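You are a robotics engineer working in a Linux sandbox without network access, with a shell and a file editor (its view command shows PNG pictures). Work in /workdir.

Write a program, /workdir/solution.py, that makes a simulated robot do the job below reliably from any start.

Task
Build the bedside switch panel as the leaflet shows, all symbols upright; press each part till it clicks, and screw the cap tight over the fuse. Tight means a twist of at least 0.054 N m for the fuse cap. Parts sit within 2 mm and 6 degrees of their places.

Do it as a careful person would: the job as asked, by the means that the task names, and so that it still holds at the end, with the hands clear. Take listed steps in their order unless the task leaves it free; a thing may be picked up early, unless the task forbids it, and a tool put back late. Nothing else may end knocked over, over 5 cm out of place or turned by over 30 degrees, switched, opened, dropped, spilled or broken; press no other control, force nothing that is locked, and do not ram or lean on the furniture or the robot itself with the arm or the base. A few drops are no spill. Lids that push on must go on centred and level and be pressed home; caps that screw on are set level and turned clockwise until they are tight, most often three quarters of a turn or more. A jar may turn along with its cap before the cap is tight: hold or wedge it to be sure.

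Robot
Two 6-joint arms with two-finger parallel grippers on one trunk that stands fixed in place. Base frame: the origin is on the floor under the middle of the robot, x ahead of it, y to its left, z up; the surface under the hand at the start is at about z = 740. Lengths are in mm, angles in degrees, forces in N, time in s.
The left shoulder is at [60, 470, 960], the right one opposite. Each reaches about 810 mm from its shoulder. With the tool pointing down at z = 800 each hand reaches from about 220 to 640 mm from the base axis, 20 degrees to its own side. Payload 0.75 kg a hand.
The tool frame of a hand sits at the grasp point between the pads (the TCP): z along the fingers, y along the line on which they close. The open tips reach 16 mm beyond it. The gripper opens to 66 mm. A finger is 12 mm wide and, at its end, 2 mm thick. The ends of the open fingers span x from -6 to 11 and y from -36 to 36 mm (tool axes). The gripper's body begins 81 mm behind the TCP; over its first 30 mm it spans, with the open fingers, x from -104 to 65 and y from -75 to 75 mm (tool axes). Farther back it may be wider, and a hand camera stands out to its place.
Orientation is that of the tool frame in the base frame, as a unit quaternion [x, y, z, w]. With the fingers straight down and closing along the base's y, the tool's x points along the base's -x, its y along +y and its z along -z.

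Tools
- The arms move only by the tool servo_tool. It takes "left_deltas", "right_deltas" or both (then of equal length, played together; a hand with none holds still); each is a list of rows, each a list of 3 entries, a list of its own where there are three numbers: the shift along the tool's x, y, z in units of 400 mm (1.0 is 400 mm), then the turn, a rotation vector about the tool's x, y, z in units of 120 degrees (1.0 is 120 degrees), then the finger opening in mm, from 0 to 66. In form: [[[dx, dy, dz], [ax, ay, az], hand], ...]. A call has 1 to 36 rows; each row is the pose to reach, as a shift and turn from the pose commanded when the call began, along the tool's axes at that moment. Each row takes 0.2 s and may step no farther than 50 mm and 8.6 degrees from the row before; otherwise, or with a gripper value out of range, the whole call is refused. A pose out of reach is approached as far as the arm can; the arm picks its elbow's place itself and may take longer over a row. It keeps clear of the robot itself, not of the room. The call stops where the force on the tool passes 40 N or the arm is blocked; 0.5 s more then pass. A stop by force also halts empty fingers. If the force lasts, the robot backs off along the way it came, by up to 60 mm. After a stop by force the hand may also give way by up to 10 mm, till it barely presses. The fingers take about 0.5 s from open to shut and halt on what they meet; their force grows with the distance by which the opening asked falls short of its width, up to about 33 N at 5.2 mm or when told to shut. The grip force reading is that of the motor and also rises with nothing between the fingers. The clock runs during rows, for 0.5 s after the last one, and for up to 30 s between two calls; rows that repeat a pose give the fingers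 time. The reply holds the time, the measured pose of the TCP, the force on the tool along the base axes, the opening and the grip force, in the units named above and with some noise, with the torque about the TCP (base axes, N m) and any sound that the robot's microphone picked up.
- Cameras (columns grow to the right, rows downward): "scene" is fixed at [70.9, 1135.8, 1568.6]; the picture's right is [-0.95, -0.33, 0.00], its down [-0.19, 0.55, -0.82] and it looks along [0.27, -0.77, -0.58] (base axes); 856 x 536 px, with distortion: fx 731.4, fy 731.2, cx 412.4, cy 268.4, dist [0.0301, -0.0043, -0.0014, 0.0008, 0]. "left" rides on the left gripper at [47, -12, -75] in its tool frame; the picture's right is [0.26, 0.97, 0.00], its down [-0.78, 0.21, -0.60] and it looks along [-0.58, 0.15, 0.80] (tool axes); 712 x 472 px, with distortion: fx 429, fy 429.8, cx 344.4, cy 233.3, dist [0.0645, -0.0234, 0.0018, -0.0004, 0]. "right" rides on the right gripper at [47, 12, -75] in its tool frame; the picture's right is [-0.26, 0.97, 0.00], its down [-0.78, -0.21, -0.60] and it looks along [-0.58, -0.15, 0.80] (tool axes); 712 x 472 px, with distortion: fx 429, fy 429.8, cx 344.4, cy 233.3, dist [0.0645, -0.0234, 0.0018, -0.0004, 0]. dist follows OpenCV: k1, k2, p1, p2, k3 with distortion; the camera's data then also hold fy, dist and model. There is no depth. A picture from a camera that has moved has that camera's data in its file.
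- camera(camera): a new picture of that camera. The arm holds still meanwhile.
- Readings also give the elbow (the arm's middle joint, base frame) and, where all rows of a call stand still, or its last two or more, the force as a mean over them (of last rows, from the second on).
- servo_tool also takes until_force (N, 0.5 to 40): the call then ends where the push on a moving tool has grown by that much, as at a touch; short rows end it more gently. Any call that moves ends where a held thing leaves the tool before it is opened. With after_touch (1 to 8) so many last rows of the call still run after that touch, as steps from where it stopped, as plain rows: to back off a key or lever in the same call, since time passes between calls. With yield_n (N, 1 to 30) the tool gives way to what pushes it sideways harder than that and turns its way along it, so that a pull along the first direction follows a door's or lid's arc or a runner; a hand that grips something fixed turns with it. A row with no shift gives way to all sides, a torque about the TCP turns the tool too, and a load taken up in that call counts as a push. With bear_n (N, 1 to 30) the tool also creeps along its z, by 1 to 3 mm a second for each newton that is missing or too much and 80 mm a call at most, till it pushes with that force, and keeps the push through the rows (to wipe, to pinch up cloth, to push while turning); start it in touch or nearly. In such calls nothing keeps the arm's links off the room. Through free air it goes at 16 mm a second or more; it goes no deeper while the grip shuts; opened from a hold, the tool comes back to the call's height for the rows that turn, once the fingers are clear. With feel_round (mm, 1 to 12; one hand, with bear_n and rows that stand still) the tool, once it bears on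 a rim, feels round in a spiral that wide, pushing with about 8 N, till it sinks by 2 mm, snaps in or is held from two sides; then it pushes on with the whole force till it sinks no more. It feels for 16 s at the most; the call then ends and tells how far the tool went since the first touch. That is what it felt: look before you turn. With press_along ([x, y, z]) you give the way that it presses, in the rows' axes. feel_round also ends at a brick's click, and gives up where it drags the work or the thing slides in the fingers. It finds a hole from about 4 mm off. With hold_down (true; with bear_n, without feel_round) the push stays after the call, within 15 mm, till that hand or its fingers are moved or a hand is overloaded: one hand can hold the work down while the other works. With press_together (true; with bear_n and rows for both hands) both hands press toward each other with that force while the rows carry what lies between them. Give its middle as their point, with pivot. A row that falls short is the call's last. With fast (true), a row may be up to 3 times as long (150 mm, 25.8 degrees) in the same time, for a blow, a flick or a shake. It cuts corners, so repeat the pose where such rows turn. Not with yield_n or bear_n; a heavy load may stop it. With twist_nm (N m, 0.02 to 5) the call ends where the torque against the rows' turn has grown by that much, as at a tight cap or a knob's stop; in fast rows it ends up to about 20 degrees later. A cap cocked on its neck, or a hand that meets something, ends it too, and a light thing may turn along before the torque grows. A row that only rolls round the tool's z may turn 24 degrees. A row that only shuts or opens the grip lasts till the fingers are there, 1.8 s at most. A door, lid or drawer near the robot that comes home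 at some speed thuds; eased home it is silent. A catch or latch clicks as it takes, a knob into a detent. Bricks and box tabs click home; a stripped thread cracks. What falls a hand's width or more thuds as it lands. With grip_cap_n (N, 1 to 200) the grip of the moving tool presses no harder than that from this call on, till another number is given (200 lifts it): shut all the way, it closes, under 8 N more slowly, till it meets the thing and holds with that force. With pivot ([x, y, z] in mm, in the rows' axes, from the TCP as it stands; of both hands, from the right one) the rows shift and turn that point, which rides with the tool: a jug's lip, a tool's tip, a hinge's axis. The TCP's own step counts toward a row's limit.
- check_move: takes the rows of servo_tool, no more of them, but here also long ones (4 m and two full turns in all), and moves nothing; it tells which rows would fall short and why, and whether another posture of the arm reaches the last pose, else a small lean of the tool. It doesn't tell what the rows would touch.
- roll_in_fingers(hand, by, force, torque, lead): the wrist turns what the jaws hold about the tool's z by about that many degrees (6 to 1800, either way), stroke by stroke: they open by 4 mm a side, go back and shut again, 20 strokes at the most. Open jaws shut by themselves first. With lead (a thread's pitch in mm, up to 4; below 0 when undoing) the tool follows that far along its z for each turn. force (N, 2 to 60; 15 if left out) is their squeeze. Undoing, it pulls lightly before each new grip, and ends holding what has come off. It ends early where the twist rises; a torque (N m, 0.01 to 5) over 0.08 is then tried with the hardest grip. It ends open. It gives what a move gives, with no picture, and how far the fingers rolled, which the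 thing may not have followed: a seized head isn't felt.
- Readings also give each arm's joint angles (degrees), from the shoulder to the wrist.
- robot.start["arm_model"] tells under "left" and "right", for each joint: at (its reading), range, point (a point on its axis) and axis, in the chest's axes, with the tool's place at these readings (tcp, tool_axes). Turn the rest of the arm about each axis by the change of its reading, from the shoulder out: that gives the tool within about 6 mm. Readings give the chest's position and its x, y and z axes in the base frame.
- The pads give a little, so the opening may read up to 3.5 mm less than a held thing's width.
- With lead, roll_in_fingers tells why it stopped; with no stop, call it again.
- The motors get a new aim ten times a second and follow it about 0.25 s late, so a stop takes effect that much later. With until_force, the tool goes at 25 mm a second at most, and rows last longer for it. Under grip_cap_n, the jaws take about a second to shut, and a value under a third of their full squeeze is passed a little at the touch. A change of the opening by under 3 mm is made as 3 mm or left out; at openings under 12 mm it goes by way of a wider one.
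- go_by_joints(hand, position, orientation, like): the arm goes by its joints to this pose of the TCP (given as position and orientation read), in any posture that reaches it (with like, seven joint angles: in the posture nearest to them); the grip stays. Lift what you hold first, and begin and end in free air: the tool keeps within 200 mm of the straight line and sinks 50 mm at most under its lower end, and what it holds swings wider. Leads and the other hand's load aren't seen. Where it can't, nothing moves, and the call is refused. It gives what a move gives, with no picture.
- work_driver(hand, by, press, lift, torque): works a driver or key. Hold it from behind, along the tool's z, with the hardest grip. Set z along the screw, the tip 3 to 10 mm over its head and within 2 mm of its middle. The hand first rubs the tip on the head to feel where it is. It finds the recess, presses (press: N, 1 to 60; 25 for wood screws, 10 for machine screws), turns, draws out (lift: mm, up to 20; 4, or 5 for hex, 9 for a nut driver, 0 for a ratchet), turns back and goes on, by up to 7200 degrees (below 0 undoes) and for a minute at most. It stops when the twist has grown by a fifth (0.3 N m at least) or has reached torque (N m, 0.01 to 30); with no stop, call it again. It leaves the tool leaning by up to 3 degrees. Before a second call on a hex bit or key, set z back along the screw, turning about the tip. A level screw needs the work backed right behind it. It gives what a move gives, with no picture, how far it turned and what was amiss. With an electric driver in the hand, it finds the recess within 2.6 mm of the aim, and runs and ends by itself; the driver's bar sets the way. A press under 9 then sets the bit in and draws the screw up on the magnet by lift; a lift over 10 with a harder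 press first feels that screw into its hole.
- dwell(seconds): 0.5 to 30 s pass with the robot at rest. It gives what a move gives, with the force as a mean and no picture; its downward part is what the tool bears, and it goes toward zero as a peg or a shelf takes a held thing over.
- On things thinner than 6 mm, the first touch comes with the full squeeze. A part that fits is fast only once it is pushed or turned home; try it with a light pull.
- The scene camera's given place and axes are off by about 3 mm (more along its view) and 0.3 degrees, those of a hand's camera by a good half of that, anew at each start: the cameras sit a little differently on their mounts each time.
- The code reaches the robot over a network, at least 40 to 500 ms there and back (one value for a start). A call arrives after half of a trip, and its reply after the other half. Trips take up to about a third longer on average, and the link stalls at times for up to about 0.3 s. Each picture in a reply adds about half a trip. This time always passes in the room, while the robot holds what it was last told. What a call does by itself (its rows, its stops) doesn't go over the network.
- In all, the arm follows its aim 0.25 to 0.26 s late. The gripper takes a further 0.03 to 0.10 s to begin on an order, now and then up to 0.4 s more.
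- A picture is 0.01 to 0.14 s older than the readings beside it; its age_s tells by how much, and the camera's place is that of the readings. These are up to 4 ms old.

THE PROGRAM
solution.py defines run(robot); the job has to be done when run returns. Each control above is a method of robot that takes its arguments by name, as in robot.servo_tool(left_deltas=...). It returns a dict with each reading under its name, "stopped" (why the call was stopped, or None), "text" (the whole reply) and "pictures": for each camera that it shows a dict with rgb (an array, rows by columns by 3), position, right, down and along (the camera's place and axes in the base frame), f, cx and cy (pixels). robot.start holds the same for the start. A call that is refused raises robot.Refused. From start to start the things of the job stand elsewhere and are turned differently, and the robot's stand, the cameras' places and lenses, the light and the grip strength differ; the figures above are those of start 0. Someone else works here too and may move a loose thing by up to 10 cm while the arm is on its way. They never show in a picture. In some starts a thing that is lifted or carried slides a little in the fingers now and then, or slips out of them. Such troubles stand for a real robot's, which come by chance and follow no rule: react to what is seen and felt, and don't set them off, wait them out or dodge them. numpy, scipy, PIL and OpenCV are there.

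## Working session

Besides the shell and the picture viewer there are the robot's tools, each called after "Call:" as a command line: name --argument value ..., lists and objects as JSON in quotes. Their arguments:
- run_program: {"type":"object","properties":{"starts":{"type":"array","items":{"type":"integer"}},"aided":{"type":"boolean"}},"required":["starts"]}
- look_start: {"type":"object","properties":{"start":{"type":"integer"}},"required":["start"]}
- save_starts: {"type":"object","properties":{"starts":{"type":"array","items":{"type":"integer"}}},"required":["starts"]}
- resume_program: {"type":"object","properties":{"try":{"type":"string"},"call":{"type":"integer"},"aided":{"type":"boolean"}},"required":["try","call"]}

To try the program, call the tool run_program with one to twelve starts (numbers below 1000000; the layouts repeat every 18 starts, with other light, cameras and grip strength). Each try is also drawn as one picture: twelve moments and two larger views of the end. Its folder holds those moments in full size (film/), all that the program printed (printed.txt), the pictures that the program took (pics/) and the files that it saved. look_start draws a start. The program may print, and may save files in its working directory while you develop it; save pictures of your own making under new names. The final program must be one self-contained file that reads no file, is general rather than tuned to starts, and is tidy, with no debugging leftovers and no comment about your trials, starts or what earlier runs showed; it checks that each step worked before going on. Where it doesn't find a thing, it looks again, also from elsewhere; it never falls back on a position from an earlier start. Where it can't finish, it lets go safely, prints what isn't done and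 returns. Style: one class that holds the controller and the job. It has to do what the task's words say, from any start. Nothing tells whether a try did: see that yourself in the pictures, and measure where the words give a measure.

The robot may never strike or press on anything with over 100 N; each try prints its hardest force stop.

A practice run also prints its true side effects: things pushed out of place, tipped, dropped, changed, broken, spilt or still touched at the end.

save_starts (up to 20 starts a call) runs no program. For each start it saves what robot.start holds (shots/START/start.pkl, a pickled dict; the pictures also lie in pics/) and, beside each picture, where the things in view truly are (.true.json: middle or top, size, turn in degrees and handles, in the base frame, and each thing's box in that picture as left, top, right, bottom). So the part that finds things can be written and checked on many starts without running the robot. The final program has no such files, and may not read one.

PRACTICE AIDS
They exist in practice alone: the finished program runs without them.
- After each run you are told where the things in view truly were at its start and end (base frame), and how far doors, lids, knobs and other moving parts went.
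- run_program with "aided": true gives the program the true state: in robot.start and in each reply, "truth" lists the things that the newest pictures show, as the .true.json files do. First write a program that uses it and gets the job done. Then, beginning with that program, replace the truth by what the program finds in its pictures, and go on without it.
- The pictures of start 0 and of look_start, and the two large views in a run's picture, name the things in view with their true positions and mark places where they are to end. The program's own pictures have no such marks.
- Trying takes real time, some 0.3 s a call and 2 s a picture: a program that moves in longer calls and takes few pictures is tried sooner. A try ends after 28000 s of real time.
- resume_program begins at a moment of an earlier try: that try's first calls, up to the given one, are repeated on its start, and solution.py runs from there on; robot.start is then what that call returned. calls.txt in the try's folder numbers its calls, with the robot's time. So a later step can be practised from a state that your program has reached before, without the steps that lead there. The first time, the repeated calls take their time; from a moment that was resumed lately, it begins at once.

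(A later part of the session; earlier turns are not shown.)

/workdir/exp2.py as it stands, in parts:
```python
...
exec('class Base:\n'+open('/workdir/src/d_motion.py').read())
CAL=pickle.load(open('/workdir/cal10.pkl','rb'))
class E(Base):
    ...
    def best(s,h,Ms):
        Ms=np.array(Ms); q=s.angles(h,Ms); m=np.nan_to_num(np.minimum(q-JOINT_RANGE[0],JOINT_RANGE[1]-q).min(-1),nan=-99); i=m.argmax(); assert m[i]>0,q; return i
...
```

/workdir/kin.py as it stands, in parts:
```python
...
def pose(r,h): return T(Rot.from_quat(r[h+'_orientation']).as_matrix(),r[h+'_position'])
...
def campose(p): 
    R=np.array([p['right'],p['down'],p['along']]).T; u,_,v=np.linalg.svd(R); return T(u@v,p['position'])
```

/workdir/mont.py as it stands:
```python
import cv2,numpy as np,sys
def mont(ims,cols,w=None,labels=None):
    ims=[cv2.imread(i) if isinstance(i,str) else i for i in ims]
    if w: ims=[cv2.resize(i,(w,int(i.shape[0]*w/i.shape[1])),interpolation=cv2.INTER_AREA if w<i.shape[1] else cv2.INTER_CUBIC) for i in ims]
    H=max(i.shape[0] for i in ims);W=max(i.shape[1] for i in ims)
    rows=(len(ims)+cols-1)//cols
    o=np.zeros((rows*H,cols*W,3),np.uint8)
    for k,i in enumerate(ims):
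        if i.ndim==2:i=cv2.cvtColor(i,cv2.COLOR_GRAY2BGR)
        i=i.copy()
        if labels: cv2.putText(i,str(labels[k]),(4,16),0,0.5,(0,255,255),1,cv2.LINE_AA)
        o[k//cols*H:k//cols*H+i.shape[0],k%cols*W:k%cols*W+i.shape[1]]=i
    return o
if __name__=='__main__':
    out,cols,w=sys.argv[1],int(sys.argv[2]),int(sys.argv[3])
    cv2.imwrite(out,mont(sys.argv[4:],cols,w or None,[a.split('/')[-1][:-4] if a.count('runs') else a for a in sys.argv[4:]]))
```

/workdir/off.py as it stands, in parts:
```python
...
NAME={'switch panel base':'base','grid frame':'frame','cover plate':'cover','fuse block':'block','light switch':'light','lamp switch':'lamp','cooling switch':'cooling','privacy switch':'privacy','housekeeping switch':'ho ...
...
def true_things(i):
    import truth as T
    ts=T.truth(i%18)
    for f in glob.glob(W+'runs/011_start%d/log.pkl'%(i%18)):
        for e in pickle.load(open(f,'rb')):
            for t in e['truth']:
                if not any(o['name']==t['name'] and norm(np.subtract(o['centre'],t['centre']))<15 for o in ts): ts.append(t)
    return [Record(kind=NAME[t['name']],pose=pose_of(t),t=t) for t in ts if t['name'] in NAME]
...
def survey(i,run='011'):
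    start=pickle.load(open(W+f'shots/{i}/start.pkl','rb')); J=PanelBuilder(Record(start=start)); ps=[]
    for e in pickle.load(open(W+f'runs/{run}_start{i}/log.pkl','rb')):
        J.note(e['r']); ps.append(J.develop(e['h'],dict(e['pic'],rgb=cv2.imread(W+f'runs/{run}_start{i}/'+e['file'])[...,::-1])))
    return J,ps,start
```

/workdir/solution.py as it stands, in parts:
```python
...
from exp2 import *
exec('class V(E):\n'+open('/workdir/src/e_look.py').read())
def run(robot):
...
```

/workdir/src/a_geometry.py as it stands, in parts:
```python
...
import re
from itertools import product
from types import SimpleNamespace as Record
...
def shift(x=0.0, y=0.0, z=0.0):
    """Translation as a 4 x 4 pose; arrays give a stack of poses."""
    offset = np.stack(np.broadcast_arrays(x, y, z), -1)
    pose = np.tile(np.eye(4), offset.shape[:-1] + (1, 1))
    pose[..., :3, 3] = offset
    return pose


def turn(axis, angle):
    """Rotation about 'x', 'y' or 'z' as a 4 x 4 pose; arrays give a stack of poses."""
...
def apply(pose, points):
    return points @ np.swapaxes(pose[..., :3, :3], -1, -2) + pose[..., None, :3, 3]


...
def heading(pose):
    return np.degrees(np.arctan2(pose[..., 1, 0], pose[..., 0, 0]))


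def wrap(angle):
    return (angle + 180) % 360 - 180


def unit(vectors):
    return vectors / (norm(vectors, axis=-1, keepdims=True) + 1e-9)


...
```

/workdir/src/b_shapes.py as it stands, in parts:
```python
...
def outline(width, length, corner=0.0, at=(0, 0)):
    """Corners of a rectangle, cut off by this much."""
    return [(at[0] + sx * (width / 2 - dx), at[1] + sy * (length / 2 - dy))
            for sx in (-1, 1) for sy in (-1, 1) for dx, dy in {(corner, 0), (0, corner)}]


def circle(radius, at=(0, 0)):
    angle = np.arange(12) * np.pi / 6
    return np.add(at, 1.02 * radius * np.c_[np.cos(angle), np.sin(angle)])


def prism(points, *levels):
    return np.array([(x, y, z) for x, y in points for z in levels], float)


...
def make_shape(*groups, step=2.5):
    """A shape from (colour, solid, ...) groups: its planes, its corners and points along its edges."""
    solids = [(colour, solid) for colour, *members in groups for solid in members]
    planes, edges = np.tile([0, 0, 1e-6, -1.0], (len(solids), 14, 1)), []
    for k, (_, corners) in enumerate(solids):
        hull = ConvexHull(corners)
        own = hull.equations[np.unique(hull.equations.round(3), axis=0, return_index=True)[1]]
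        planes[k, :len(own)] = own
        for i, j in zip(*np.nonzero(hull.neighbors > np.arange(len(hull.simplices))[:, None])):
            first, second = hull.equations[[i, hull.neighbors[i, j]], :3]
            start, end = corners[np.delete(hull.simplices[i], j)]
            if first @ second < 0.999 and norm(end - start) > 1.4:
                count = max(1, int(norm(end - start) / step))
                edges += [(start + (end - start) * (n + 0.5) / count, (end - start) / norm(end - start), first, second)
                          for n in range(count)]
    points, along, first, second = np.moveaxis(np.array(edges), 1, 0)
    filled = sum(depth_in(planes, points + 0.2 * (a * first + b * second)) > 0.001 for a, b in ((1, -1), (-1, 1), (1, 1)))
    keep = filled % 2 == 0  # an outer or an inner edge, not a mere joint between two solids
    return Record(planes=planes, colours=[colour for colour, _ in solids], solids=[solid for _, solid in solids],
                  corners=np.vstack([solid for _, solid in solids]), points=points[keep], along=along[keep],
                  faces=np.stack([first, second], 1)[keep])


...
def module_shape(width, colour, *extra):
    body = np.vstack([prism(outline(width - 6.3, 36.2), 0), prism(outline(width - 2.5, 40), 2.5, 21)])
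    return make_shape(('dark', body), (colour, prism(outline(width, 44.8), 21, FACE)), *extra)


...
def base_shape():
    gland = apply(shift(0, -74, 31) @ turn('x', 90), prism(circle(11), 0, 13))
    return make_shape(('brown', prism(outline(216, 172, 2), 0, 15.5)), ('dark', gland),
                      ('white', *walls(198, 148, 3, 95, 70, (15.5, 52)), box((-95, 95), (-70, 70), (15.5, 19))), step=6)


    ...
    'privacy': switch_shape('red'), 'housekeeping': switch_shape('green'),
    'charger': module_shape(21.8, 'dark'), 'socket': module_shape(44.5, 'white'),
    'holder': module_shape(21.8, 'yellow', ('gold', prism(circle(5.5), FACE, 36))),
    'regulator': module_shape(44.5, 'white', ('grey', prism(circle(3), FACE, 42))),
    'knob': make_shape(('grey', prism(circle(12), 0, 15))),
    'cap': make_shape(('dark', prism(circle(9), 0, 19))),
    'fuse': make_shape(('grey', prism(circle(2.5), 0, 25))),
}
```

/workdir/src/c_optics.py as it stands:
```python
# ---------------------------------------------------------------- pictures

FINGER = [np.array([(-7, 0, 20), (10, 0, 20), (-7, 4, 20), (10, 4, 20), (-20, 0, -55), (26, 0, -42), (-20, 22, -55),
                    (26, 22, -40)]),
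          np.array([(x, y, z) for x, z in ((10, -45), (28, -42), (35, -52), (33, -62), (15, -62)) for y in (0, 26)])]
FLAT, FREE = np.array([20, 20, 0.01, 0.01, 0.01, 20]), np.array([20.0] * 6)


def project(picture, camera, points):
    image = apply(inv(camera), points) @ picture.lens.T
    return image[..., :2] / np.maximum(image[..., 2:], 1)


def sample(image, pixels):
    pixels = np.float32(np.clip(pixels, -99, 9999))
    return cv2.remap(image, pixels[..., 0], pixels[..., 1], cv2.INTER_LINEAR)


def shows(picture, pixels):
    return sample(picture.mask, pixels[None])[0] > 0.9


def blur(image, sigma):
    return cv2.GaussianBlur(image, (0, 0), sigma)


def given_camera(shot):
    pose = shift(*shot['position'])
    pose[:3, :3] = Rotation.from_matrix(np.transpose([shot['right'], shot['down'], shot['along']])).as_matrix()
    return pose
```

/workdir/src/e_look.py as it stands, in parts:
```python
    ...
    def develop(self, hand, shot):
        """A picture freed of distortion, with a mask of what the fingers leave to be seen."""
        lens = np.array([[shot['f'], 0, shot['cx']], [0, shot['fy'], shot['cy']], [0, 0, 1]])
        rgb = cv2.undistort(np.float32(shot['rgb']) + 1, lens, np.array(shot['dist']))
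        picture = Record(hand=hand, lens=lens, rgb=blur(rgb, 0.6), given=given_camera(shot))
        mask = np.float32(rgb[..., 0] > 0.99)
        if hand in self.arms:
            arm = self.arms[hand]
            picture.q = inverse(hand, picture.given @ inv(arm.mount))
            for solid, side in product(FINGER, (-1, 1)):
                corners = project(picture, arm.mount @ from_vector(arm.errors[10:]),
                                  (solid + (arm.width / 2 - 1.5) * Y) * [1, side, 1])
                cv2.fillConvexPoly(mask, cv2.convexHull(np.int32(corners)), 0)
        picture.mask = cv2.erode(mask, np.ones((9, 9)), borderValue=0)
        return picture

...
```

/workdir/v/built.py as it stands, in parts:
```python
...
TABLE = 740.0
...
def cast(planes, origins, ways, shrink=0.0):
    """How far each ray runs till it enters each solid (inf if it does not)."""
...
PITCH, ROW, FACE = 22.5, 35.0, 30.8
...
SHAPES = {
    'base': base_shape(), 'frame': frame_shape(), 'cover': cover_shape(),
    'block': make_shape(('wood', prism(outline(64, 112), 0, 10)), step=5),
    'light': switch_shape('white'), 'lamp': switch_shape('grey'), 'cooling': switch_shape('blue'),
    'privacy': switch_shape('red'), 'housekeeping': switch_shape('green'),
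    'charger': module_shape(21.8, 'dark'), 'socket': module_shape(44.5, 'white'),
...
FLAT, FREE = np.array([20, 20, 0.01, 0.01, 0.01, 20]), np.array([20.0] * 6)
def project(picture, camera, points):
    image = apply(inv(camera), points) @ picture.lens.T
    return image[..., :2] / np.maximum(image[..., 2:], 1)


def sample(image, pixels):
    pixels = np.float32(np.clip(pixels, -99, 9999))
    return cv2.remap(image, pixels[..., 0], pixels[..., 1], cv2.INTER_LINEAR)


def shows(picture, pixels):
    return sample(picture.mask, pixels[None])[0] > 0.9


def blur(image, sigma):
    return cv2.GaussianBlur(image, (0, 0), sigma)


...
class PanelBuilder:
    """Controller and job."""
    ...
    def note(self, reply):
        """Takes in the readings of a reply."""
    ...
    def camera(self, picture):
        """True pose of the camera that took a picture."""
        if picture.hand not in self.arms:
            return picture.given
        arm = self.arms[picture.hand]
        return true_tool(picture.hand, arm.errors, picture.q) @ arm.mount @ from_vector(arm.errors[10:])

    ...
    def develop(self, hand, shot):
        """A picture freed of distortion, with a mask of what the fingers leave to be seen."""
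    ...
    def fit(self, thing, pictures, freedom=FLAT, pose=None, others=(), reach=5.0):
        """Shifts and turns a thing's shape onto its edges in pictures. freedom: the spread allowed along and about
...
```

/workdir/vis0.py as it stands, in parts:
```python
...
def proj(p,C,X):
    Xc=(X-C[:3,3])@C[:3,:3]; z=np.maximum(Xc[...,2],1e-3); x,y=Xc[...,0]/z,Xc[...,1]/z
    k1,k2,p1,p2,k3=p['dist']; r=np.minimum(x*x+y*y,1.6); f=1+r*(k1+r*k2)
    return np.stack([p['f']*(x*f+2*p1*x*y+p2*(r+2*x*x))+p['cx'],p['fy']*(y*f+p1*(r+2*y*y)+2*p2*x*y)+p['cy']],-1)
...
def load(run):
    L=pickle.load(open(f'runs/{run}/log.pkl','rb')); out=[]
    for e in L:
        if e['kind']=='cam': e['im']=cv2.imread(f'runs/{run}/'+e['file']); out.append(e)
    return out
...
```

```bash
cd /workdir && cat > t.py <<'E'
from off import *
D={}
for i in (0,2,3,4,5,6,8):
    J,ps,st=survey(i); T=true_things(i); er,big=pickle.load(open(f'v/cal{i}.pkl','rb'))
    for h in er: J.arms[h].errors=er[h]
    b=[t for t in T if t.kind=='base'][0]; d=dict(big)['base']@inv(b.pose)
    for t in T:
        t.pose=d@t.pose
        if t.kind not in('fuse',): t.pose=J.fit(t,ps,FLAT,reach=4).pose
    for p in ps:
        C=J.camera(p); uv=np.stack(np.meshgrid(np.arange(2,712,3),np.arange(2,472,3)),-1).reshape(-1,2); sh=(len(range(2,472,3)),len(range(2,712,3)))
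        ways=np.c_[uv,np.ones(len(uv))]@inv(p.lens).T@C[:3,:3].T; best=np.full(len(uv),np.inf); lab=np.zeros(len(uv),int); names=['mat']
        for t in T:
            q=project(p,C,apply(t.pose,SHAPES[t.kind].corners)); idx=np.nonzero(((uv>q.min(0))&(uv<q.max(0))).all(1))[0]
            if not len(idx): continue
            I=inv(t.pose); h=cast(SHAPES[t.kind].planes,np.tile((I@C)[:3,3],(len(idx),1)),ways[idx]@I[:3,:3].T); k=h.argmin(1); h=h.min(1); c=h<best[idx]
            best[idx[c]]=h[c]; nm=[t.kind+'.'+x for x in SHAPES[t.kind].colours]
            for n in nm:
                if n not in names: names.append(n)
            lab[idx[c]]=np.array([names.index(n) for n in nm])[k[c]]
        P=C[:3,3]+ways*np.where(np.isinf(best),(TABLE-C[2,3])/ways[:,2],best)[:,None]
        ok=shows(p,uv[:30000].astype(float)) if len(uv)<30000 else p.mask[uv[:,1],uv[:,0]]>0
        ok&=(lab>0)|((P[:,0]>270)&(P[:,0]<700)&(abs(P[:,1])<300))
        L=lab.reshape(sh).astype(np.uint8); ok&=(cv2.erode(L,np.ones((3,3)))==cv2.dilate(L,np.ones((3,3)))).ravel()
        lg=np.log(blur(p.rgb,1)[uv[:,1],uv[:,0]]+6); tone=np.c_[lg[:,0]-lg[:,1],lg[:,2]-lg[:,1],lg.mean(1)]
        if (ok&(lab==0)).sum()<1500: continue
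        m=np.median(tone[ok&(lab==0)],0); D.setdefault('abs',[]).append(m[None])
        Z_=P[:,2].reshape(sh).astype(np.float32); top=((cv2.dilate(Z_,np.ones((3,3)))-cv2.erode(Z_,np.ones((3,3))))<1.2).ravel()
        for k,n in enumerate(names):
            for tg,mm in (('top',top),('side',~top)):
                s=ok&(lab==k)&mm
                if s.sum()>3:
                    n2=('body' if n.endswith('dark') and n[:3] not in('cap','bas','cha') else n)+' '+tg
                    x=(tone-m)[s]; D.setdefault(n2,[]).append(x[np.random.randint(len(x),size=60)])
for n,l in sorted(D.items()):
    x=np.vstack(l); q=np.percentile(x,[3,25,50,75,97],axis=0).T
    print('%-26s %3d'%(n,len(l)),' | '.join(' '.join('%5.2f'%v for v in r) for r in q))
E
python3 t.py
```

```text
abs                         56 -0.25 -0.22 -0.19 -0.17 -0.13 | -0.18 -0.15 -0.12 -0.08 -0.05 |  4.45  4.57  4.68  4.78  4.95
base.brown side             50  0.48  0.58  0.61  0.63  0.67 | -0.37 -0.30 -0.25 -0.21 -0.16 | -1.27 -0.97 -0.73 -0.47 -0.20
base.brown top              51  0.53  0.59  0.62  0.65  0.68 | -0.32 -0.27 -0.23 -0.17 -0.09 | -0.88 -0.60 -0.47 -0.35 -0.13
base.dark side              22  0.09  0.16  0.18  0.23  0.52 | -0.11  0.04  0.09  0.12  0.15 | -1.60 -1.42 -1.28 -1.09 -0.68
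base.dark top               12  0.15  0.18  0.19  0.19  0.21 |  0.10  0.12  0.13  0.14  0.15 | -1.26 -1.05 -0.98 -0.81 -0.60
base.white side             52  0.18  0.20  0.21  0.22  0.24 | -0.02  0.01  0.02  0.04  0.07 | -0.07  0.20  0.34  0.50  0.78
base.white top              50  0.14  0.20  0.21  0.22  0.23 |  0.03  0.04  0.05  0.07  0.11 |  0.30  0.55  0.66  0.74  0.86
block.wood side              8  0.38  0.40  0.42  0.45  0.49 | -0.37 -0.29 -0.26 -0.23 -0.20 | -0.67 -0.19 -0.02  0.11  0.27
block.wood top               8  0.36  0.40  0.43  0.45  0.49 | -0.34 -0.29 -0.26 -0.23 -0.21 | -0.04  0.10  0.14  0.25  0.35
body side                   90  0.08  0.12  0.15  0.16  0.18 | -0.14  0.11  0.14  0.15  0.16 | -1.23 -0.98 -0.37 -0.23 -0.13
body top                    84  0.14  0.15  0.16  0.16  0.17 |  0.13  0.14  0.15  0.15  0.16 | -0.31 -0.23 -0.19 -0.16 -0.07
cap.dark side                8  0.02  0.07  0.16  0.18  0.29 |  0.01  0.07  0.10  0.12  0.13 | -1.67 -1.40 -1.04 -0.82 -0.61
cap.dark top                 8  0.16  0.17  0.18  0.18  0.21 |  0.08  0.12  0.12  0.13  0.14 | -0.86 -0.76 -0.73 -0.60 -0.56
charger.dark side           16 -0.02  0.12  0.15  0.16  0.19 | -0.02  0.11  0.13  0.15  0.24 | -1.33 -0.89 -0.63 -0.28 -0.13
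charger.dark top            16  0.14  0.15  0.16  0.17  0.19 |  0.11  0.13  0.15  0.15  0.16 | -0.87 -0.33 -0.22 -0.16 -0.11
cooling.blue side           10 -0.56 -0.49 -0.45 -0.40 -0.04 |  0.31  0.54  0.57  0.60  0.62 | -1.03 -0.82 -0.45 -0.20 -0.08
cooling.blue top            11 -0.55 -0.52 -0.50 -0.47  0.01 |  0.34  0.56  0.59  0.62  0.63 | -0.19 -0.12 -0.09 -0.05  0.42
cover.gold side             36  0.30  0.40  0.43  0.45  0.47 | -0.59 -0.51 -0.49 -0.46 -0.42 | -0.95 -0.53 -0.36 -0.22  0.07
cover.gold top              36  0.43  0.45  0.47  0.48  0.49 | -0.55 -0.53 -0.52 -0.50 -0.46 | -0.42 -0.35 -0.27 -0.16  0.12
frame.slate side            36  0.11  0.13  0.13  0.14  0.15 |  0.14  0.15  0.16  0.16  0.17 | -0.38 -0.03  0.09  0.16  0.31
frame.slate top             36  0.12  0.13  0.13  0.14  0.15 |  0.15  0.16  0.16  0.17  0.17 |  0.05  0.12  0.16  0.21  0.35
frame.yellow top             6  0.33  0.35  0.37  0.38  0.39 | -1.45 -1.43 -1.26 -1.21 -1.17 |  0.22  0.24  0.28  0.45  0.47
holder.yellow side           8  0.19  0.31  0.33  0.35  0.36 | -1.13 -0.99 -0.83 -0.73 -0.34 | -0.70 -0.24  0.17  0.29  0.57
holder.yellow top           10  0.19  0.29  0.32  0.34  0.37 | -1.15 -1.07 -0.97 -0.73 -0.15 |  0.15  0.20  0.22  0.33  0.73
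housekeeping.green side     11 -0.78 -0.70 -0.64 -0.55 -0.16 | -0.48 -0.43 -0.41 -0.36 -0.12 | -1.16 -0.88 -0.57 -0.35 -0.22
housekeeping.green top      16 -0.78 -0.74 -0.72 -0.67 -0.34 | -0.47 -0.46 -0.44 -0.40 -0.25 | -0.42 -0.30 -0.27 -0.23  0.02
knob.grey side              20 -0.04  0.07  0.16  0.19  0.39 | -0.28 -0.01  0.05  0.08  0.11 | -0.59 -0.34  0.02  0.26  0.48
knob.grey top               13  0.16  0.17  0.17  0.18  0.19 |  0.07  0.08  0.09  0.09  0.10 |  0.08  0.27  0.36  0.39  0.57
lamp.grey side              11  0.07  0.10  0.13  0.15  0.16 |  0.08  0.12  0.13  0.14  0.15 | -0.66 -0.35 -0.06  0.29  0.39
lamp.grey top               13  0.15  0.16  0.16  0.16  0.17 |  0.13  0.14  0.14  0.15  0.16 |  0.30  0.33  0.37  0.41  0.45
light.white side            18  0.15  0.16  0.18  0.19  0.22 | -0.01  0.06  0.07  0.09  0.12 | -0.02  0.28  0.49  0.73  0.84
light.white top             20  0.13  0.18  0.19  0.20  0.21 |  0.07  0.08  0.09  0.11  0.18 |  0.55  0.69  0.76  0.81  0.88
mat top                     56 -0.03 -0.01  0.00  0.01  0.13 | -0.02 -0.01  0.00  0.01  0.03 | -0.40 -0.10 -0.01  0.06  0.18
privacy.red side            10  0.46  1.00  1.16  1.29  1.44 | -0.07 -0.04 -0.01  0.01  0.07 | -1.21 -0.97 -0.60 -0.39 -0.07
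privacy.red top             12  0.61  1.28  1.39  1.42  1.50 | -0.04 -0.02  0.00  0.03  0.09 | -0.43 -0.38 -0.34 -0.28  0.35
regulator.white side        15  0.14  0.17  0.18  0.19  0.21 |  0.05  0.08  0.10  0.11  0.16 |  0.26  0.54  0.66  0.76  0.84
regulator.white top         16  0.13  0.17  0.19  0.19  0.21 |  0.08  0.09  0.10  0.12  0.17 |  0.53  0.68  0.74  0.81  0.84
socket.white side           14  0.15  0.17  0.18  0.19  0.20 |  0.05  0.07  0.09  0.10  0.15 |  0.13  0.53  0.69  0.76  0.85
socket.white top            14  0.14  0.17  0.19  0.20  0.20 |  0.06  0.09  0.10  0.11  0.16 | -0.18  0.71  0.77  0.81  0.86
```

```bash
cd /workdir && python3 - <<'E'
from vis0 import *
from mont import mont
L=load('005_start10'); print([(i,e['tag']) for i,e in enumerate(L)])
E
```

```text
[(0, 'light_switch'), (1, 'light_switch'), (2, 'light_switch'), (3, 'light_switch'), (4, 'light_switch'), (5, 'lamp_switch'), (6, 'lamp_switch'), (7, 'lamp_switch'), (8, 'lamp_switch'), (9, 'lamp_switch'), (10, 'cooling_switch'), (11, 'cooling_switch'), (12, 'cooling_switch'), (13, 'cooling_switch'), (14, 'cooling_switch'), (15, 'fan_regulator'), (16, 'fan_regulator'), (17, 'fan_regulator'), (18, 'fan_regulator'), (19, 'fan_regulator'), (20, 'socket_module'), (21, 'socket_module'), (22, 'socket_module'), (23, 'socket_module'), (24, 'socket_module'), (25, 'privacy_switch'), (26, 'privacy_switch'), (27, 'privacy_switch'), (28, 'privacy_switch'), (29, 'privacy_switch'), (30, 'housekeeping_switch'), (31, 'housekeeping_switch'), (32, 'housekeeping_switch'), (33, 'housekeeping_switch'), (34, 'housekeeping_switch'), (35, 'fuse'), (36, 'fuse'), (37, 'fuse'), (38, 'fuse'), (39, 'fuse'), (40, 'light_switch'), (41, 'light_switch'), (42, 'light_switch'), (43, 'light_switch'), (44, 'light_switch'), (45, 'charger_module'),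 (46, 'charger_module'), (47, 'charger_module'), (48, 'charger_module'), (49, 'charger_module'), (50, 'fuse_holder'), (51, 'fuse_holder'), (52, 'fuse_holder'), (53, 'fuse_holder'), (54, 'fuse_holder'), (55, 'fuse_cap'), (56, 'fuse_cap'), (57, 'fuse_cap'), (58, 'fuse_cap'), (59, 'fuse_cap'), (60, 'regulator_knob'), (61, 'regulator_knob'), (62, 'regulator_knob'), (63, 'g66'), (64, 'g55'), (65, 'g45'), (66, 'g35'), (67, 'g24'), (68, 'g12'), (69, 'g0'), (70, 'g66'), (71, 'g55'), (72, 'g45'), (73, 'g35'), (74, 'g24'), (75, 'g12'), (76, 'g0')]
```

```bash
cd /workdir && cat > t.py <<'E'
from vis0 import *
from mont import mont
L=load('005_start10'); ims=[]
for i in (0,2,5,7,10,12,15,20,25,30,35,36,37,40,45,46,47,50,51,52,55,56,60,61):
    e=L[i]; im=e['im']
    t=[t for t in e['truth'] if t['name']==e['tag'].replace('_',' ')]
    t.sort(key=lambda t:np.linalg.norm(proj(e['pic'],campose(e['pic']),np.array(t['centre']))-[340,200]))
    u=proj(e['pic'],campose(e['pic']),np.array(t[0]['centre'])) if t else [340,200]
    ims.append(cv2.getRectSubPix(im,(210,210),tuple(map(float,u))))
cv2.imwrite('v/a.png',mont(ims,6,300))
E
python3 t.py
```

```text
(no output)
```

View /workdir/v/a.png

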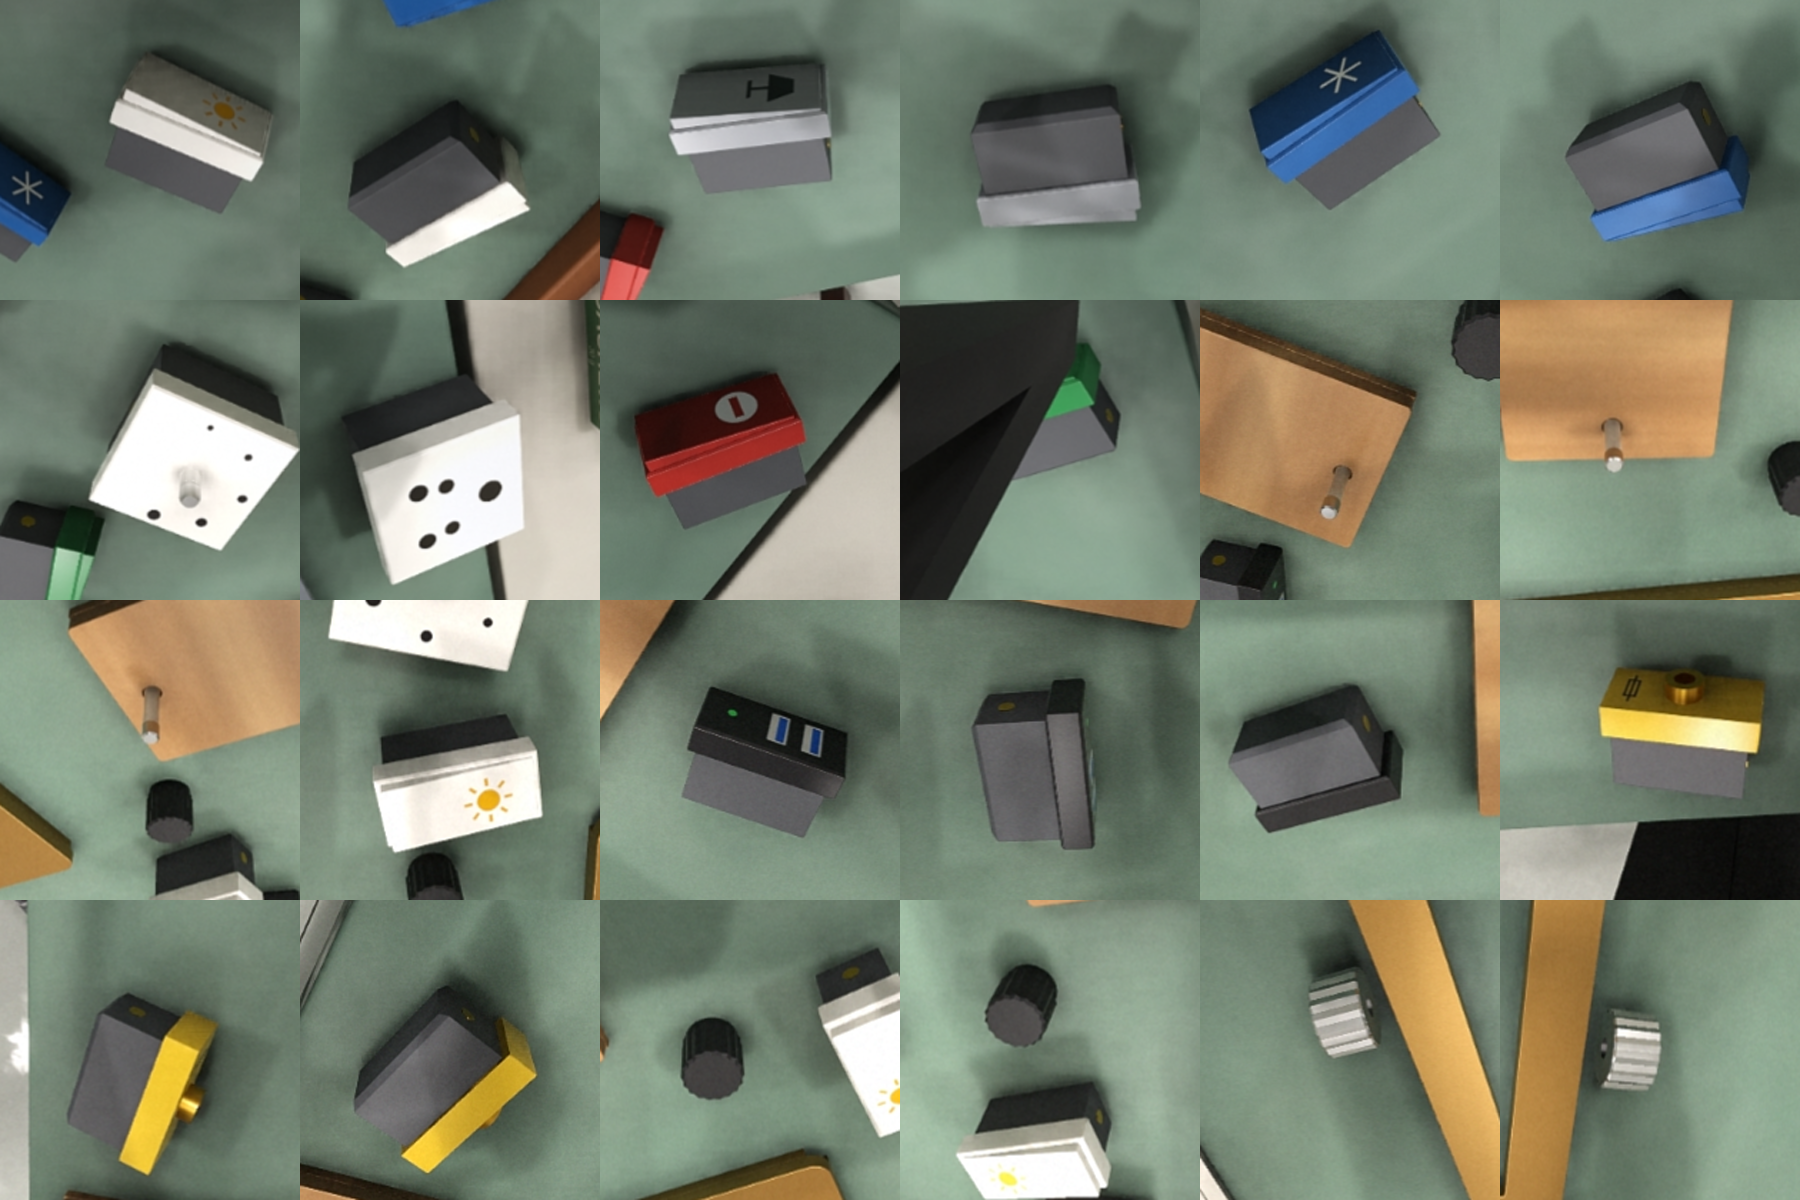

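```bash
cd /workdir && cat > t.py <<'E'
from off import *
from vis0 import load
st=pickle.load(open('shots/10/start.pkl','rb')); J=PanelBuilder(Record(start=st)); CAL=pickle.load(open('cal10.pkl','rb'))
for h,c in CAL.items():
    off=c['off'].copy(); off[1]+=c['comp'][1]*8; off[2]+=c['comp'][2]*4; J.arms[h].errors=np.r_[off,c['comp'][2],c['bp'],c['mp'],c['mr']]
L=load('005_start10'); T=true_things(10); ims=[]
for a,b in ((0,5),(5,10),(10,15),(15,20),(20,25),(25,30),(30,35),(40,45),(45,50),(50,55)):
    ps=[]
    for e in L[a:b]:
        J.note(e['r']); ps.append(J.develop(e['h'],dict(e['pic'],rgb=e['im'][...,::-1])))
    k=NAME[L[a]['tag'].replace('_',' ')]; C=J.camera(ps[0]); t=min([t for t in T if t.kind==k],key=lambda t:norm(project(ps[0],C,t.pose[None,:3,3])-[340,200]))
    cands=[t.pose]
    if t.t['tilt']>10: cands=[shift(*t.t['centre'])@turn('z',t.t['yaw']+d)@turn('y',-86)@turn('z',f)@shift(z=-17) for d in (0,180) for f in (0,180)]
    f=max([J.fit(t,ps,FREE*.2,c,reach=7) for c in cands],key=lambda f:f.share); f=J.fit(t,ps,FREE,f.pose,reach=2)
    p=max(ps,key=lambda p:unit(J.camera(p)[:3,3]-f.pose[:3,3])@f.pose[:3,2]); 
    for z in ([FACE+1.5*(k in('light','lamp','cooling','privacy','housekeeping'))]+[36]*(k=='holder')):
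        g=np.stack([*np.meshgrid(np.arange(-200,201)/8,np.arange(200,-201,-1)/8),np.full((401,401),z)],-1)
        im=sample(p.rgb,project(p,J.camera(p),apply(f.pose,g)))[...,::-1].astype(np.uint8).copy(); im[::40]=im[::40]*.7+[70,0,0]; im[:,::40]=im[:,::40]*.7+[70,0,0]; im[200]=im[:,200]=[0,255,255]; ims.append(im)
    print(k,f.share,f.pose[:3,3],f.pose[2,:3])
cv2.imwrite('v/a.png',mont(ims,4))
E
python3 t.py
```

```text
light 0.77815646 [367.26 139.98 750.32] [1.   0.01 0.07]
lamp 0.8355172 [313.62 427.43 748.67] [1.   0.   0.06]
cooling 0.84450865 [339.78 220.64 750.05] [1.   0.   0.06]
regulator 0.7105623 [362.02  38.43 741.59] [0.   0.01 1.  ]
socket 0.77938145 [505.41 531.11 739.22] [0. 0. 1.]
privacy 0.64344805 [299.85 520.43 749.12] [1.   0.   0.05]
housekeeping 0.82588905 [286.34  85.53 751.62] [ 1.   -0.01  0.05]
light 0.8224972 [370.24 -20.56 740.45] [-0. -0.  1.]
charger 0.86234915 [ 322.18 -219.73  749.94] [1.   0.   0.07]
holder 0.88427484 [260.25 -46.26 750.48] [1.   0.   0.07]
```

View /workdir/v/a.png

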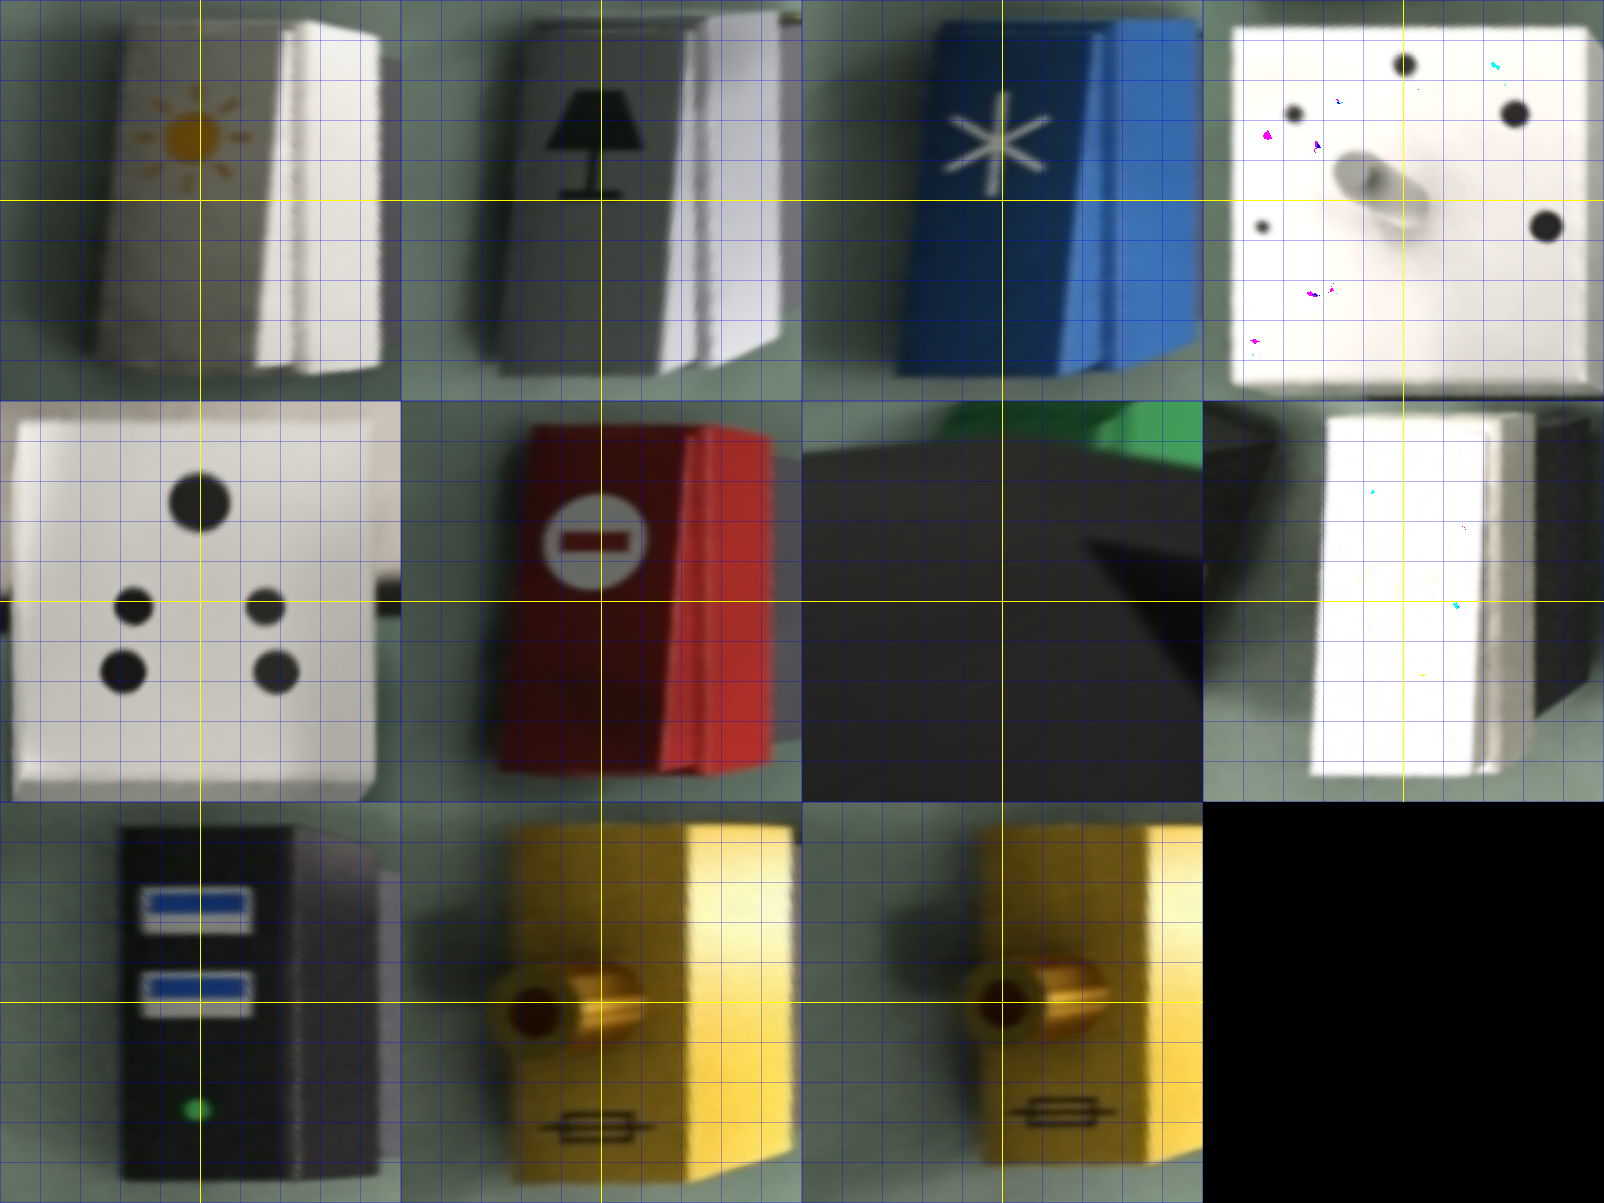

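```bash
cd /workdir && python3 - <<'E'
s=open('src/b_shapes.py').read()
s=s.replace("norm(end - start) > 1.4","norm(end - start) > 1.2")
s=s.replace("('brown', prism(outline(216, 172, 2), 0, 15.5)), ('dark', gland),","('brown', prism(outline(216, 172, 2), 0, 15.5)), ('black', gland),")
s=s.replace("'knob': make_shape(('grey',","'knob': make_shape(('steel',").replace("'cap': make_shape(('dark',","'cap': make_shape(('black',").replace("'fuse': make_shape(('grey',","'fuse': make_shape(('steel',")
s=s.replace("('gold', prism(circle(5.5), FACE, 36))","('yellow', prism(circle(5.5), FACE, 36))").replace("('grey', prism(circle(3), FACE, 42))","('white', prism(circle(3), FACE, 42))")
s=s.replace("'charger': module_shape(21.8, 'dark')","'charger': module_shape(21.8, 'sooty')")
s+='''NARROW = ('light', 'lamp', 'cooling', 'privacy', 'housekeeping', 'charger', 'holder')
WIDE, ROUND, PLATES = ('socket', 'regulator'), ('knob', 'cap', 'fuse'), ('frame', 'cover')


def middle(kind):
    corners = SHAPES[kind].corners
    return (corners.min(0) + corners.max(0)) / 2


def rests(kind, odd=False):
    """Poses in which a part lies on a level top, centred over the origin; odd adds those after a fall."""
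    turns = [np.eye(4)]
    if kind in NARROW + ('knob', 'cap') or odd and kind in WIDE + ROUND:
        turns.append(turn('y', -90 if kind in ROUND else -86))
    if odd and kind in NARROW + WIDE:
        turns += [turn('x', 86), turn('x', 180)]
    lows = [apply(pose, SHAPES[kind].corners)[:, 2].min() for pose in turns]
    return [shift(*-apply(pose, middle(kind))[0, :2], -low) @ pose for pose, low in zip(turns, lows)]


def top_view(kind, pose, xs, ys):
    """Height and solid number of a shape's top over a grid; the height is -inf beside it."""
    origins = np.stack(np.meshgrid(xs, ys, [2000.0], indexing='ij'), -1).reshape(-1, 3)
    hits = cast(SHAPES[kind].planes, apply(inv(pose), origins), np.tile(-pose[2, :3], (len(origins), 1)))
    return (2000 - hits.min(1)).reshape(len(xs), -1), hits.argmin(1).reshape(len(xs), -1)

'''
open('src/b_shapes.py','w').write(s)
s=open('src/c_optics.py').read()
s=s.replace("FLAT, FREE =",'''# Against the mat: log of red over green, of blue over green, range of log brightness, share that glare may wash out.
TONES = {'mat': (0, 0, -0.7, 0.4, 0), 'dark': (0.16, 0.14, -0.7, 0, 0), 'sooty': (0.16, 0.14, -1.5, 0, 0),
         'black': (0.17, 0.12, -1.8, -0.4, 0), 'slate': (0.13, 0.16, -0.1, 0.4, 0), 'grey': (0.16, 0.14, 0.15, 0.55, 0),
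         'steel': (0.17, 0.08, 0, 0.7, 0), 'white': (0.19, 0.08, 0.5, 1.5, 0), 'gold': (0.48, -0.54, -0.6, 0.2, 0.2),
         'wood': (0.45, -0.29, -0.2, 0.5, 0.2), 'brown': (0.64, -0.27, -1, 0, 0.2), 'red': (1.5, 0, -0.6, 0.4, 0.7),
         'yellow': (0.37, -1.45, 0, 0.8, 0.7), 'green': (-0.78, -0.47, -0.5, 0.2, 0.6), 'blue': (-0.55, 0.62, -0.3, 0.5, 0.6)}
FLAT, FREE =''')
s+='''
def tones(rgb):
    """Hue and brightness of each pixel against those of the green mat near it."""
    red, green, blue = np.moveaxis(np.log(blur(rgb, 0.8) + 6), -1, 0)
    tone = np.dstack([red - green, blue - green, (red + green + blue) / 3])
    few = tone[4::8, 4::8]
    greenish = (abs(few[..., 0] + few[..., 1] + 0.32) < 0.13) & (abs(few[..., 0] - few[..., 1] + 0.07) < 0.25)
    usual = np.median(np.vstack([few[greenish & (few[..., 2] > 3.7)], [(-0.19, -0.12, 4.65)] * 20]), 0)
    weight = np.float32(likeness(few - usual, 'mat'))[..., None]
    near = (blur((few - usual) * weight, 10) / (blur(weight, 10)[..., None] + 0.05))
    return np.float32(tone - usual - cv2.resize(near, tone.shape[1::-1]))


def likeness(tone, colour, shade=0.0):
    """From 0 to 1: how well tones suit a colour; shade allows for darker faces."""
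    red, blue, low, high, wash = TONES[colour]
    gap, fade = tone[..., :2] - np.float32([red, blue]), np.float32([0.17 - red, 0.1 - blue])
    if wash:
        gap = (gap - np.clip(gap @ fade / (fade @ fade), 0, wash)[..., None] * fade) / (1 + wash)
    excess = tone[..., 2] - np.clip(tone[..., 2], low - shade, high)
    return np.exp(-200 * (gap[..., 0] ** 2 + gap[..., 1] ** 2) - 35 * excess ** 2)

'''
open('src/c_optics.py','w').write(s)
s=open('src/e_look.py').read()
s=s.replace("given=given_camera(shot))","tone=tones(rgb), given=given_camera(shot))")
open('src/e_look.py','w').write(s)
E
cat > src/h_search.py <<'E'
    # ------------------------------------------------------------ finding things by their colours

    def flatten(self, picture, image, xs, ys, height):
        """An image that belongs to a picture, as it falls on a level grid."""
        grid = np.array([[0, xs[1] - xs[0], xs[0]], [ys[1] - ys[0], 0, ys[0]], [0, 0, TABLE + height], [0, 0, 1]])
        return cv2.warpPerspective(image, picture.lens @ inv(self.camera(picture))[:3] @ grid, (len(ys), len(xs)),
                                   flags=cv2.INTER_LINEAR | cv2.WARP_INVERSE_MAP)

    def search(self, kind, pictures, region, odd=False, yaws=None):
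        """Likely poses of a part in a region (x from, x to, y from, y to) as (score, pose), best first."""
        shape = SHAPES[kind]
        size = norm(np.ptp(shape.corners, axis=0))
        step = np.clip(size / 20, 1.2, 3.5)
        half = int((size / 2 + 10) / step)
        span = np.arange(-half, half + 1) * step
        xs, ys = (np.arange(low + span[0], high - span[0], step) for low, high in (region[:2], region[2:]))
        pictures = [(p, ) for p in pictures if self.flatten(p, p.mask, xs[::4], ys[::4], 0).any()]
        pictures = [p for p, in pictures]

        @cache
        def likes(index, colours):
            return np.max([likeness(pictures[index].tone, colour) for colour in colours], 0) * pictures[index].mask

        @cache
        def layer(colours, height):
            total, seen = np.full((2, len(xs), len(ys)), 0.01, np.float32) * np.float32([0.4, 1])[:, None, None]
            for index, picture in enumerate(pictures):
                total += self.flatten(picture, likes(index, colours), xs, ys, height)
                seen += self.flatten(picture, picture.mask, xs, ys, height)
            return total / seen

        found = []
        for rest, lift in product(rests(kind, odd), (0, 10) if kind in ROUND else (0,)):
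            heights, solids = top_view(kind, rest, span, span)
            colours, levels = np.array(shape.colours)[solids], np.round(heights / 5) * 5 + lift
            ground = ('mat', 'gold', 'wood') if kind in ROUND else ('mat',)
            ring = abs(ndimage.distance_transform_edt(heights < 0) * step - 6) < 3.5
            parts = [(ring / ring.sum(), np.maximum(layer(ground, lift), layer(ground, levels.max())))]
            shown = set(colours[heights > 0])
            for colour in shown:
                own = (colours == colour) & (heights > 0)
                spots = [own & (levels == level) for level in set(levels[own])]
                spots = [spot for spot in spots if spot.sum() > 0.15 * own.sum()]
                parts += [(spot / np.sum(spots), layer((colour,), levels[spot][0])) for spot in spots]
            angles = np.arange(0, 360, 4 if size > 100 else 10) if yaws is None else yaws
            angles = angles[:1] if kind in ROUND and rest[2, 2] > 0.9 else angles
            scores = np.array([sum(cv2.filter2D(image, -1, cv2.warpAffine(
                np.float32(spots), cv2.getRotationMatrix2D((half, half), float(angle), 1), spots.shape))
                for spots, image in parts)[half:-half, half:-half] for angle in angles]) / (len(shown) + 1)
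            best = scores.max(0)
            for i, j in zip(*np.nonzero((best > 0.5) & (best == ndimage.maximum_filter(best, half)))):
                place = shift(xs[half + i], ys[half + j], TABLE + lift) @ turn('z', angles[scores[:, i, j].argmax()])
                found.append((best[i, j], place @ rest))
        return sorted(found, key=lambda item: -item[0])

E
sed -i 's/^from itertools import product/from functools import cache\nfrom itertools import product/' src/a_geometry.py
cat > t.py <<'E'
from off import *
for i in map(int,sys.argv[1:]):
    J,ps,st=survey(i); T=true_things(i); er,big=pickle.load(open(f'v/cal{i}.pkl','rb'))
    for h in er: J.arms[h].errors=er[h]
    b=[t for t in T if t.kind=='base'][0]; d=dict(big)['base']@inv(b.pose); t0=time.time()
    cen=lambda k,p:apply(p,middle(k))[0]
    for k in SHAPES:
        if k=='fuse': continue
        o=[]
        for sc,p in J.search(k,ps,(250,720,-620,600))[:4]:
            t=min(T,key=lambda t:norm(cen(t.kind,d@t.pose)-cen(k,p))); e=norm(cen(t.kind,d@t.pose)-cen(k,p))
            o.append('%.2f '%sc+('%s%s(%.0f,%.0f)'%('*' if t.kind==k else '',t.kind[:5],e,np.degrees(np.arccos(np.clip((d@t.pose)[:3,2]@p[:3,2],-1,1))) if k not in('base','frame','cover','block') else wrap(heading(p)-heading(t.pose))) if e<20 else '%d,%d'%tuple(p[:2,3])))
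        print(i,'%-7s'%k[:7],' | '.join(o))
    print(time.time()-t0)
E
python3 t.py 0 3 6
```

```text
0 base    0.59 *base(4,0)
0 frame   0.64 *frame(7,2) | 0.53 386,192
0 cover   0.79 *cover(4,179)
0 block   0.78 *block(4,-2) | 0.59 376,-466 | 0.57 414,353 | 0.57 397,-368
0 light   0.86 714,8 | 0.82 717,50 | 0.79 *light(1,3) | 0.77 *light(2,4)
0 lamp    0.83 *lamp(2,0) | 0.69 light(1,4) | 0.66 526,275 | 0.65 596,366
0 cooling 0.74 *cooli(3,7) | 0.64 671,-619 | 0.63 *cooli(8,86) | 0.63 301,123
0 privacy 0.84 *priva(1,0) | 0.67 *priva(12,86) | 0.64 671,-619 | 0.63 301,123
0 houseke 0.87 *house(1,3) | 0.69 *house(14,86) | 0.64 671,-619 | 0.63 301,123
0 charger 0.80 *charg(3,1) | 0.77 *charg(9,86) | 0.69 holde(12,86) | 0.68 house(12,86)
0 socket  0.80 *socke(1,0) | 0.77 regul(6,0) | 0.68 708,55 | 0.68 705,17
0 holder  0.77 *holde(2,1) | 0.63 302,123 | 0.60 674,-620 | 0.60 cap(15,0)
0 regulat 0.82 socke(6,0) | 0.81 *regul(2,0) | 0.66 719,-560 | 0.65 712,0
0 knob    0.92 *knob(2,0) | 0.85 *knob(10,90) | 0.83 727,28 | 0.81 715,45
0 cap     0.69 *cap(11,0) | 0.69 *cap(2,0) | 0.68 669,-616 | 0.68 *cap(2,90)
20.967618942260742
3 base    0.54 *base(2,0)
3 frame   0.65 *frame(6,-3) | 0.54 386,171 | 0.53 327,283
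3 cover   0.76 *cover(2,178)
3 block   0.67 *block(2,3) | 0.58 priva(18,-116) | 0.53 397,-553 | 0.50 474,570
3 light   0.83 *light(2,2) | 0.77 socke(15,0) | 0.76 socke(13,0) | 0.76 *light(2,9)
3 lamp    0.84 *lamp(2,4) | 0.68 *lamp(8,86) | 0.68 553,202 | 0.67 547,275
3 cooling 0.83 *cooli(1,8) | 0.64 *cooli(12,86) | 0.58 383,321 | 0.58 lamp(2,4)
3 privacy 0.61 *priva(17,86) | 0.58 383,321 | 0.58 lamp(2,4) | 0.57 charg(3,1)
3 houseke 0.80 *house(1,1) | 0.67 *house(20,86) | 0.58 383,321 | 0.58 lamp(2,4)
3 charger 0.81 *charg(7,86) | 0.78 *charg(1,1) | 0.70 lamp(17,86) | 0.69 lamp(4,170)
3 socket  0.84 *socke(2,0) | 0.83 regul(6,0) | 0.61 691,-224 | 0.60 light(5,86)
3 holder  0.81 *holde(1,4) | 0.59 charg(4,1) | 0.58 lamp(1,4) | 0.58 382,326
3 regulat 0.86 socke(6,0) | 0.85 *regul(1,0) | 0.61 light(10,86) | 0.58 687,-242
3 knob    0.71 712,-250 | 0.69 715,-208 | 0.65 light(15,175) | 0.65 698,-240
3 cap     0.85 *cap(3,0) | 0.80 *cap(1,90) | 0.77 *cap(13,0) | 0.75 *cap(12,90)
20.961808681488037
6 base    0.55 *base(3,-2)
6 frame   0.69 *frame(9,0) | 0.53 316,-53 | 0.52 390,-151 | 0.51 432,258
6 cover   0.76 *cover(2,-179) | 0.51 386,-455
6 block   0.75 327,-322 | 0.55 334,-616 | 0.51 348,136
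6 light   0.79 *light(1,1) | 0.74 659,-198 | 0.74 656,-273 | 0.73 *light(2,4)
6 lamp    0.82 light(1,1) | 0.74 *lamp(1,3) | 0.74 light(2,4) | 0.71 429,184
6 cooling 0.62 *cooli(0,0) | 0.62 256,90 | 0.61 lamp(1,7) | 0.60 684,-619
6 privacy 0.82 *priva(3,2) | 0.66 *priva(13,86) | 0.62 256,90 | 0.61 lamp(1,7)
6 houseke 0.85 *house(1,3) | 0.66 *house(13,86) | 0.62 256,90 | 0.61 lamp(1,7)
6 charger 0.79 *charg(8,86) | 0.78 *charg(2,2) | 0.74 light(13,86) | 0.71 holde(15,86)
6 socket  0.77 *socke(1,0) | 0.68 regul(6,0) | 0.64 649,-210 | 0.64 649,-259
6 holder  0.80 *holde(2,3) | 0.62 *holde(7,86) | 0.62 lamp(2,7) | 0.61 256,93
6 regulat 0.81 socke(6,0) | 0.71 *regul(3,0) | 0.63 649,-210 | 0.63 649,-259
6 knob    0.80 *knob(4,112) | 0.78 672,-214 | 0.78 672,-246 | 0.78 670,-280
6 cap     0.86 *cap(1,0) | 0.83 *cap(10,0) | 0.79 *cap(1,90) | 0.77 *cap(10,90)
21.386688709259033
```

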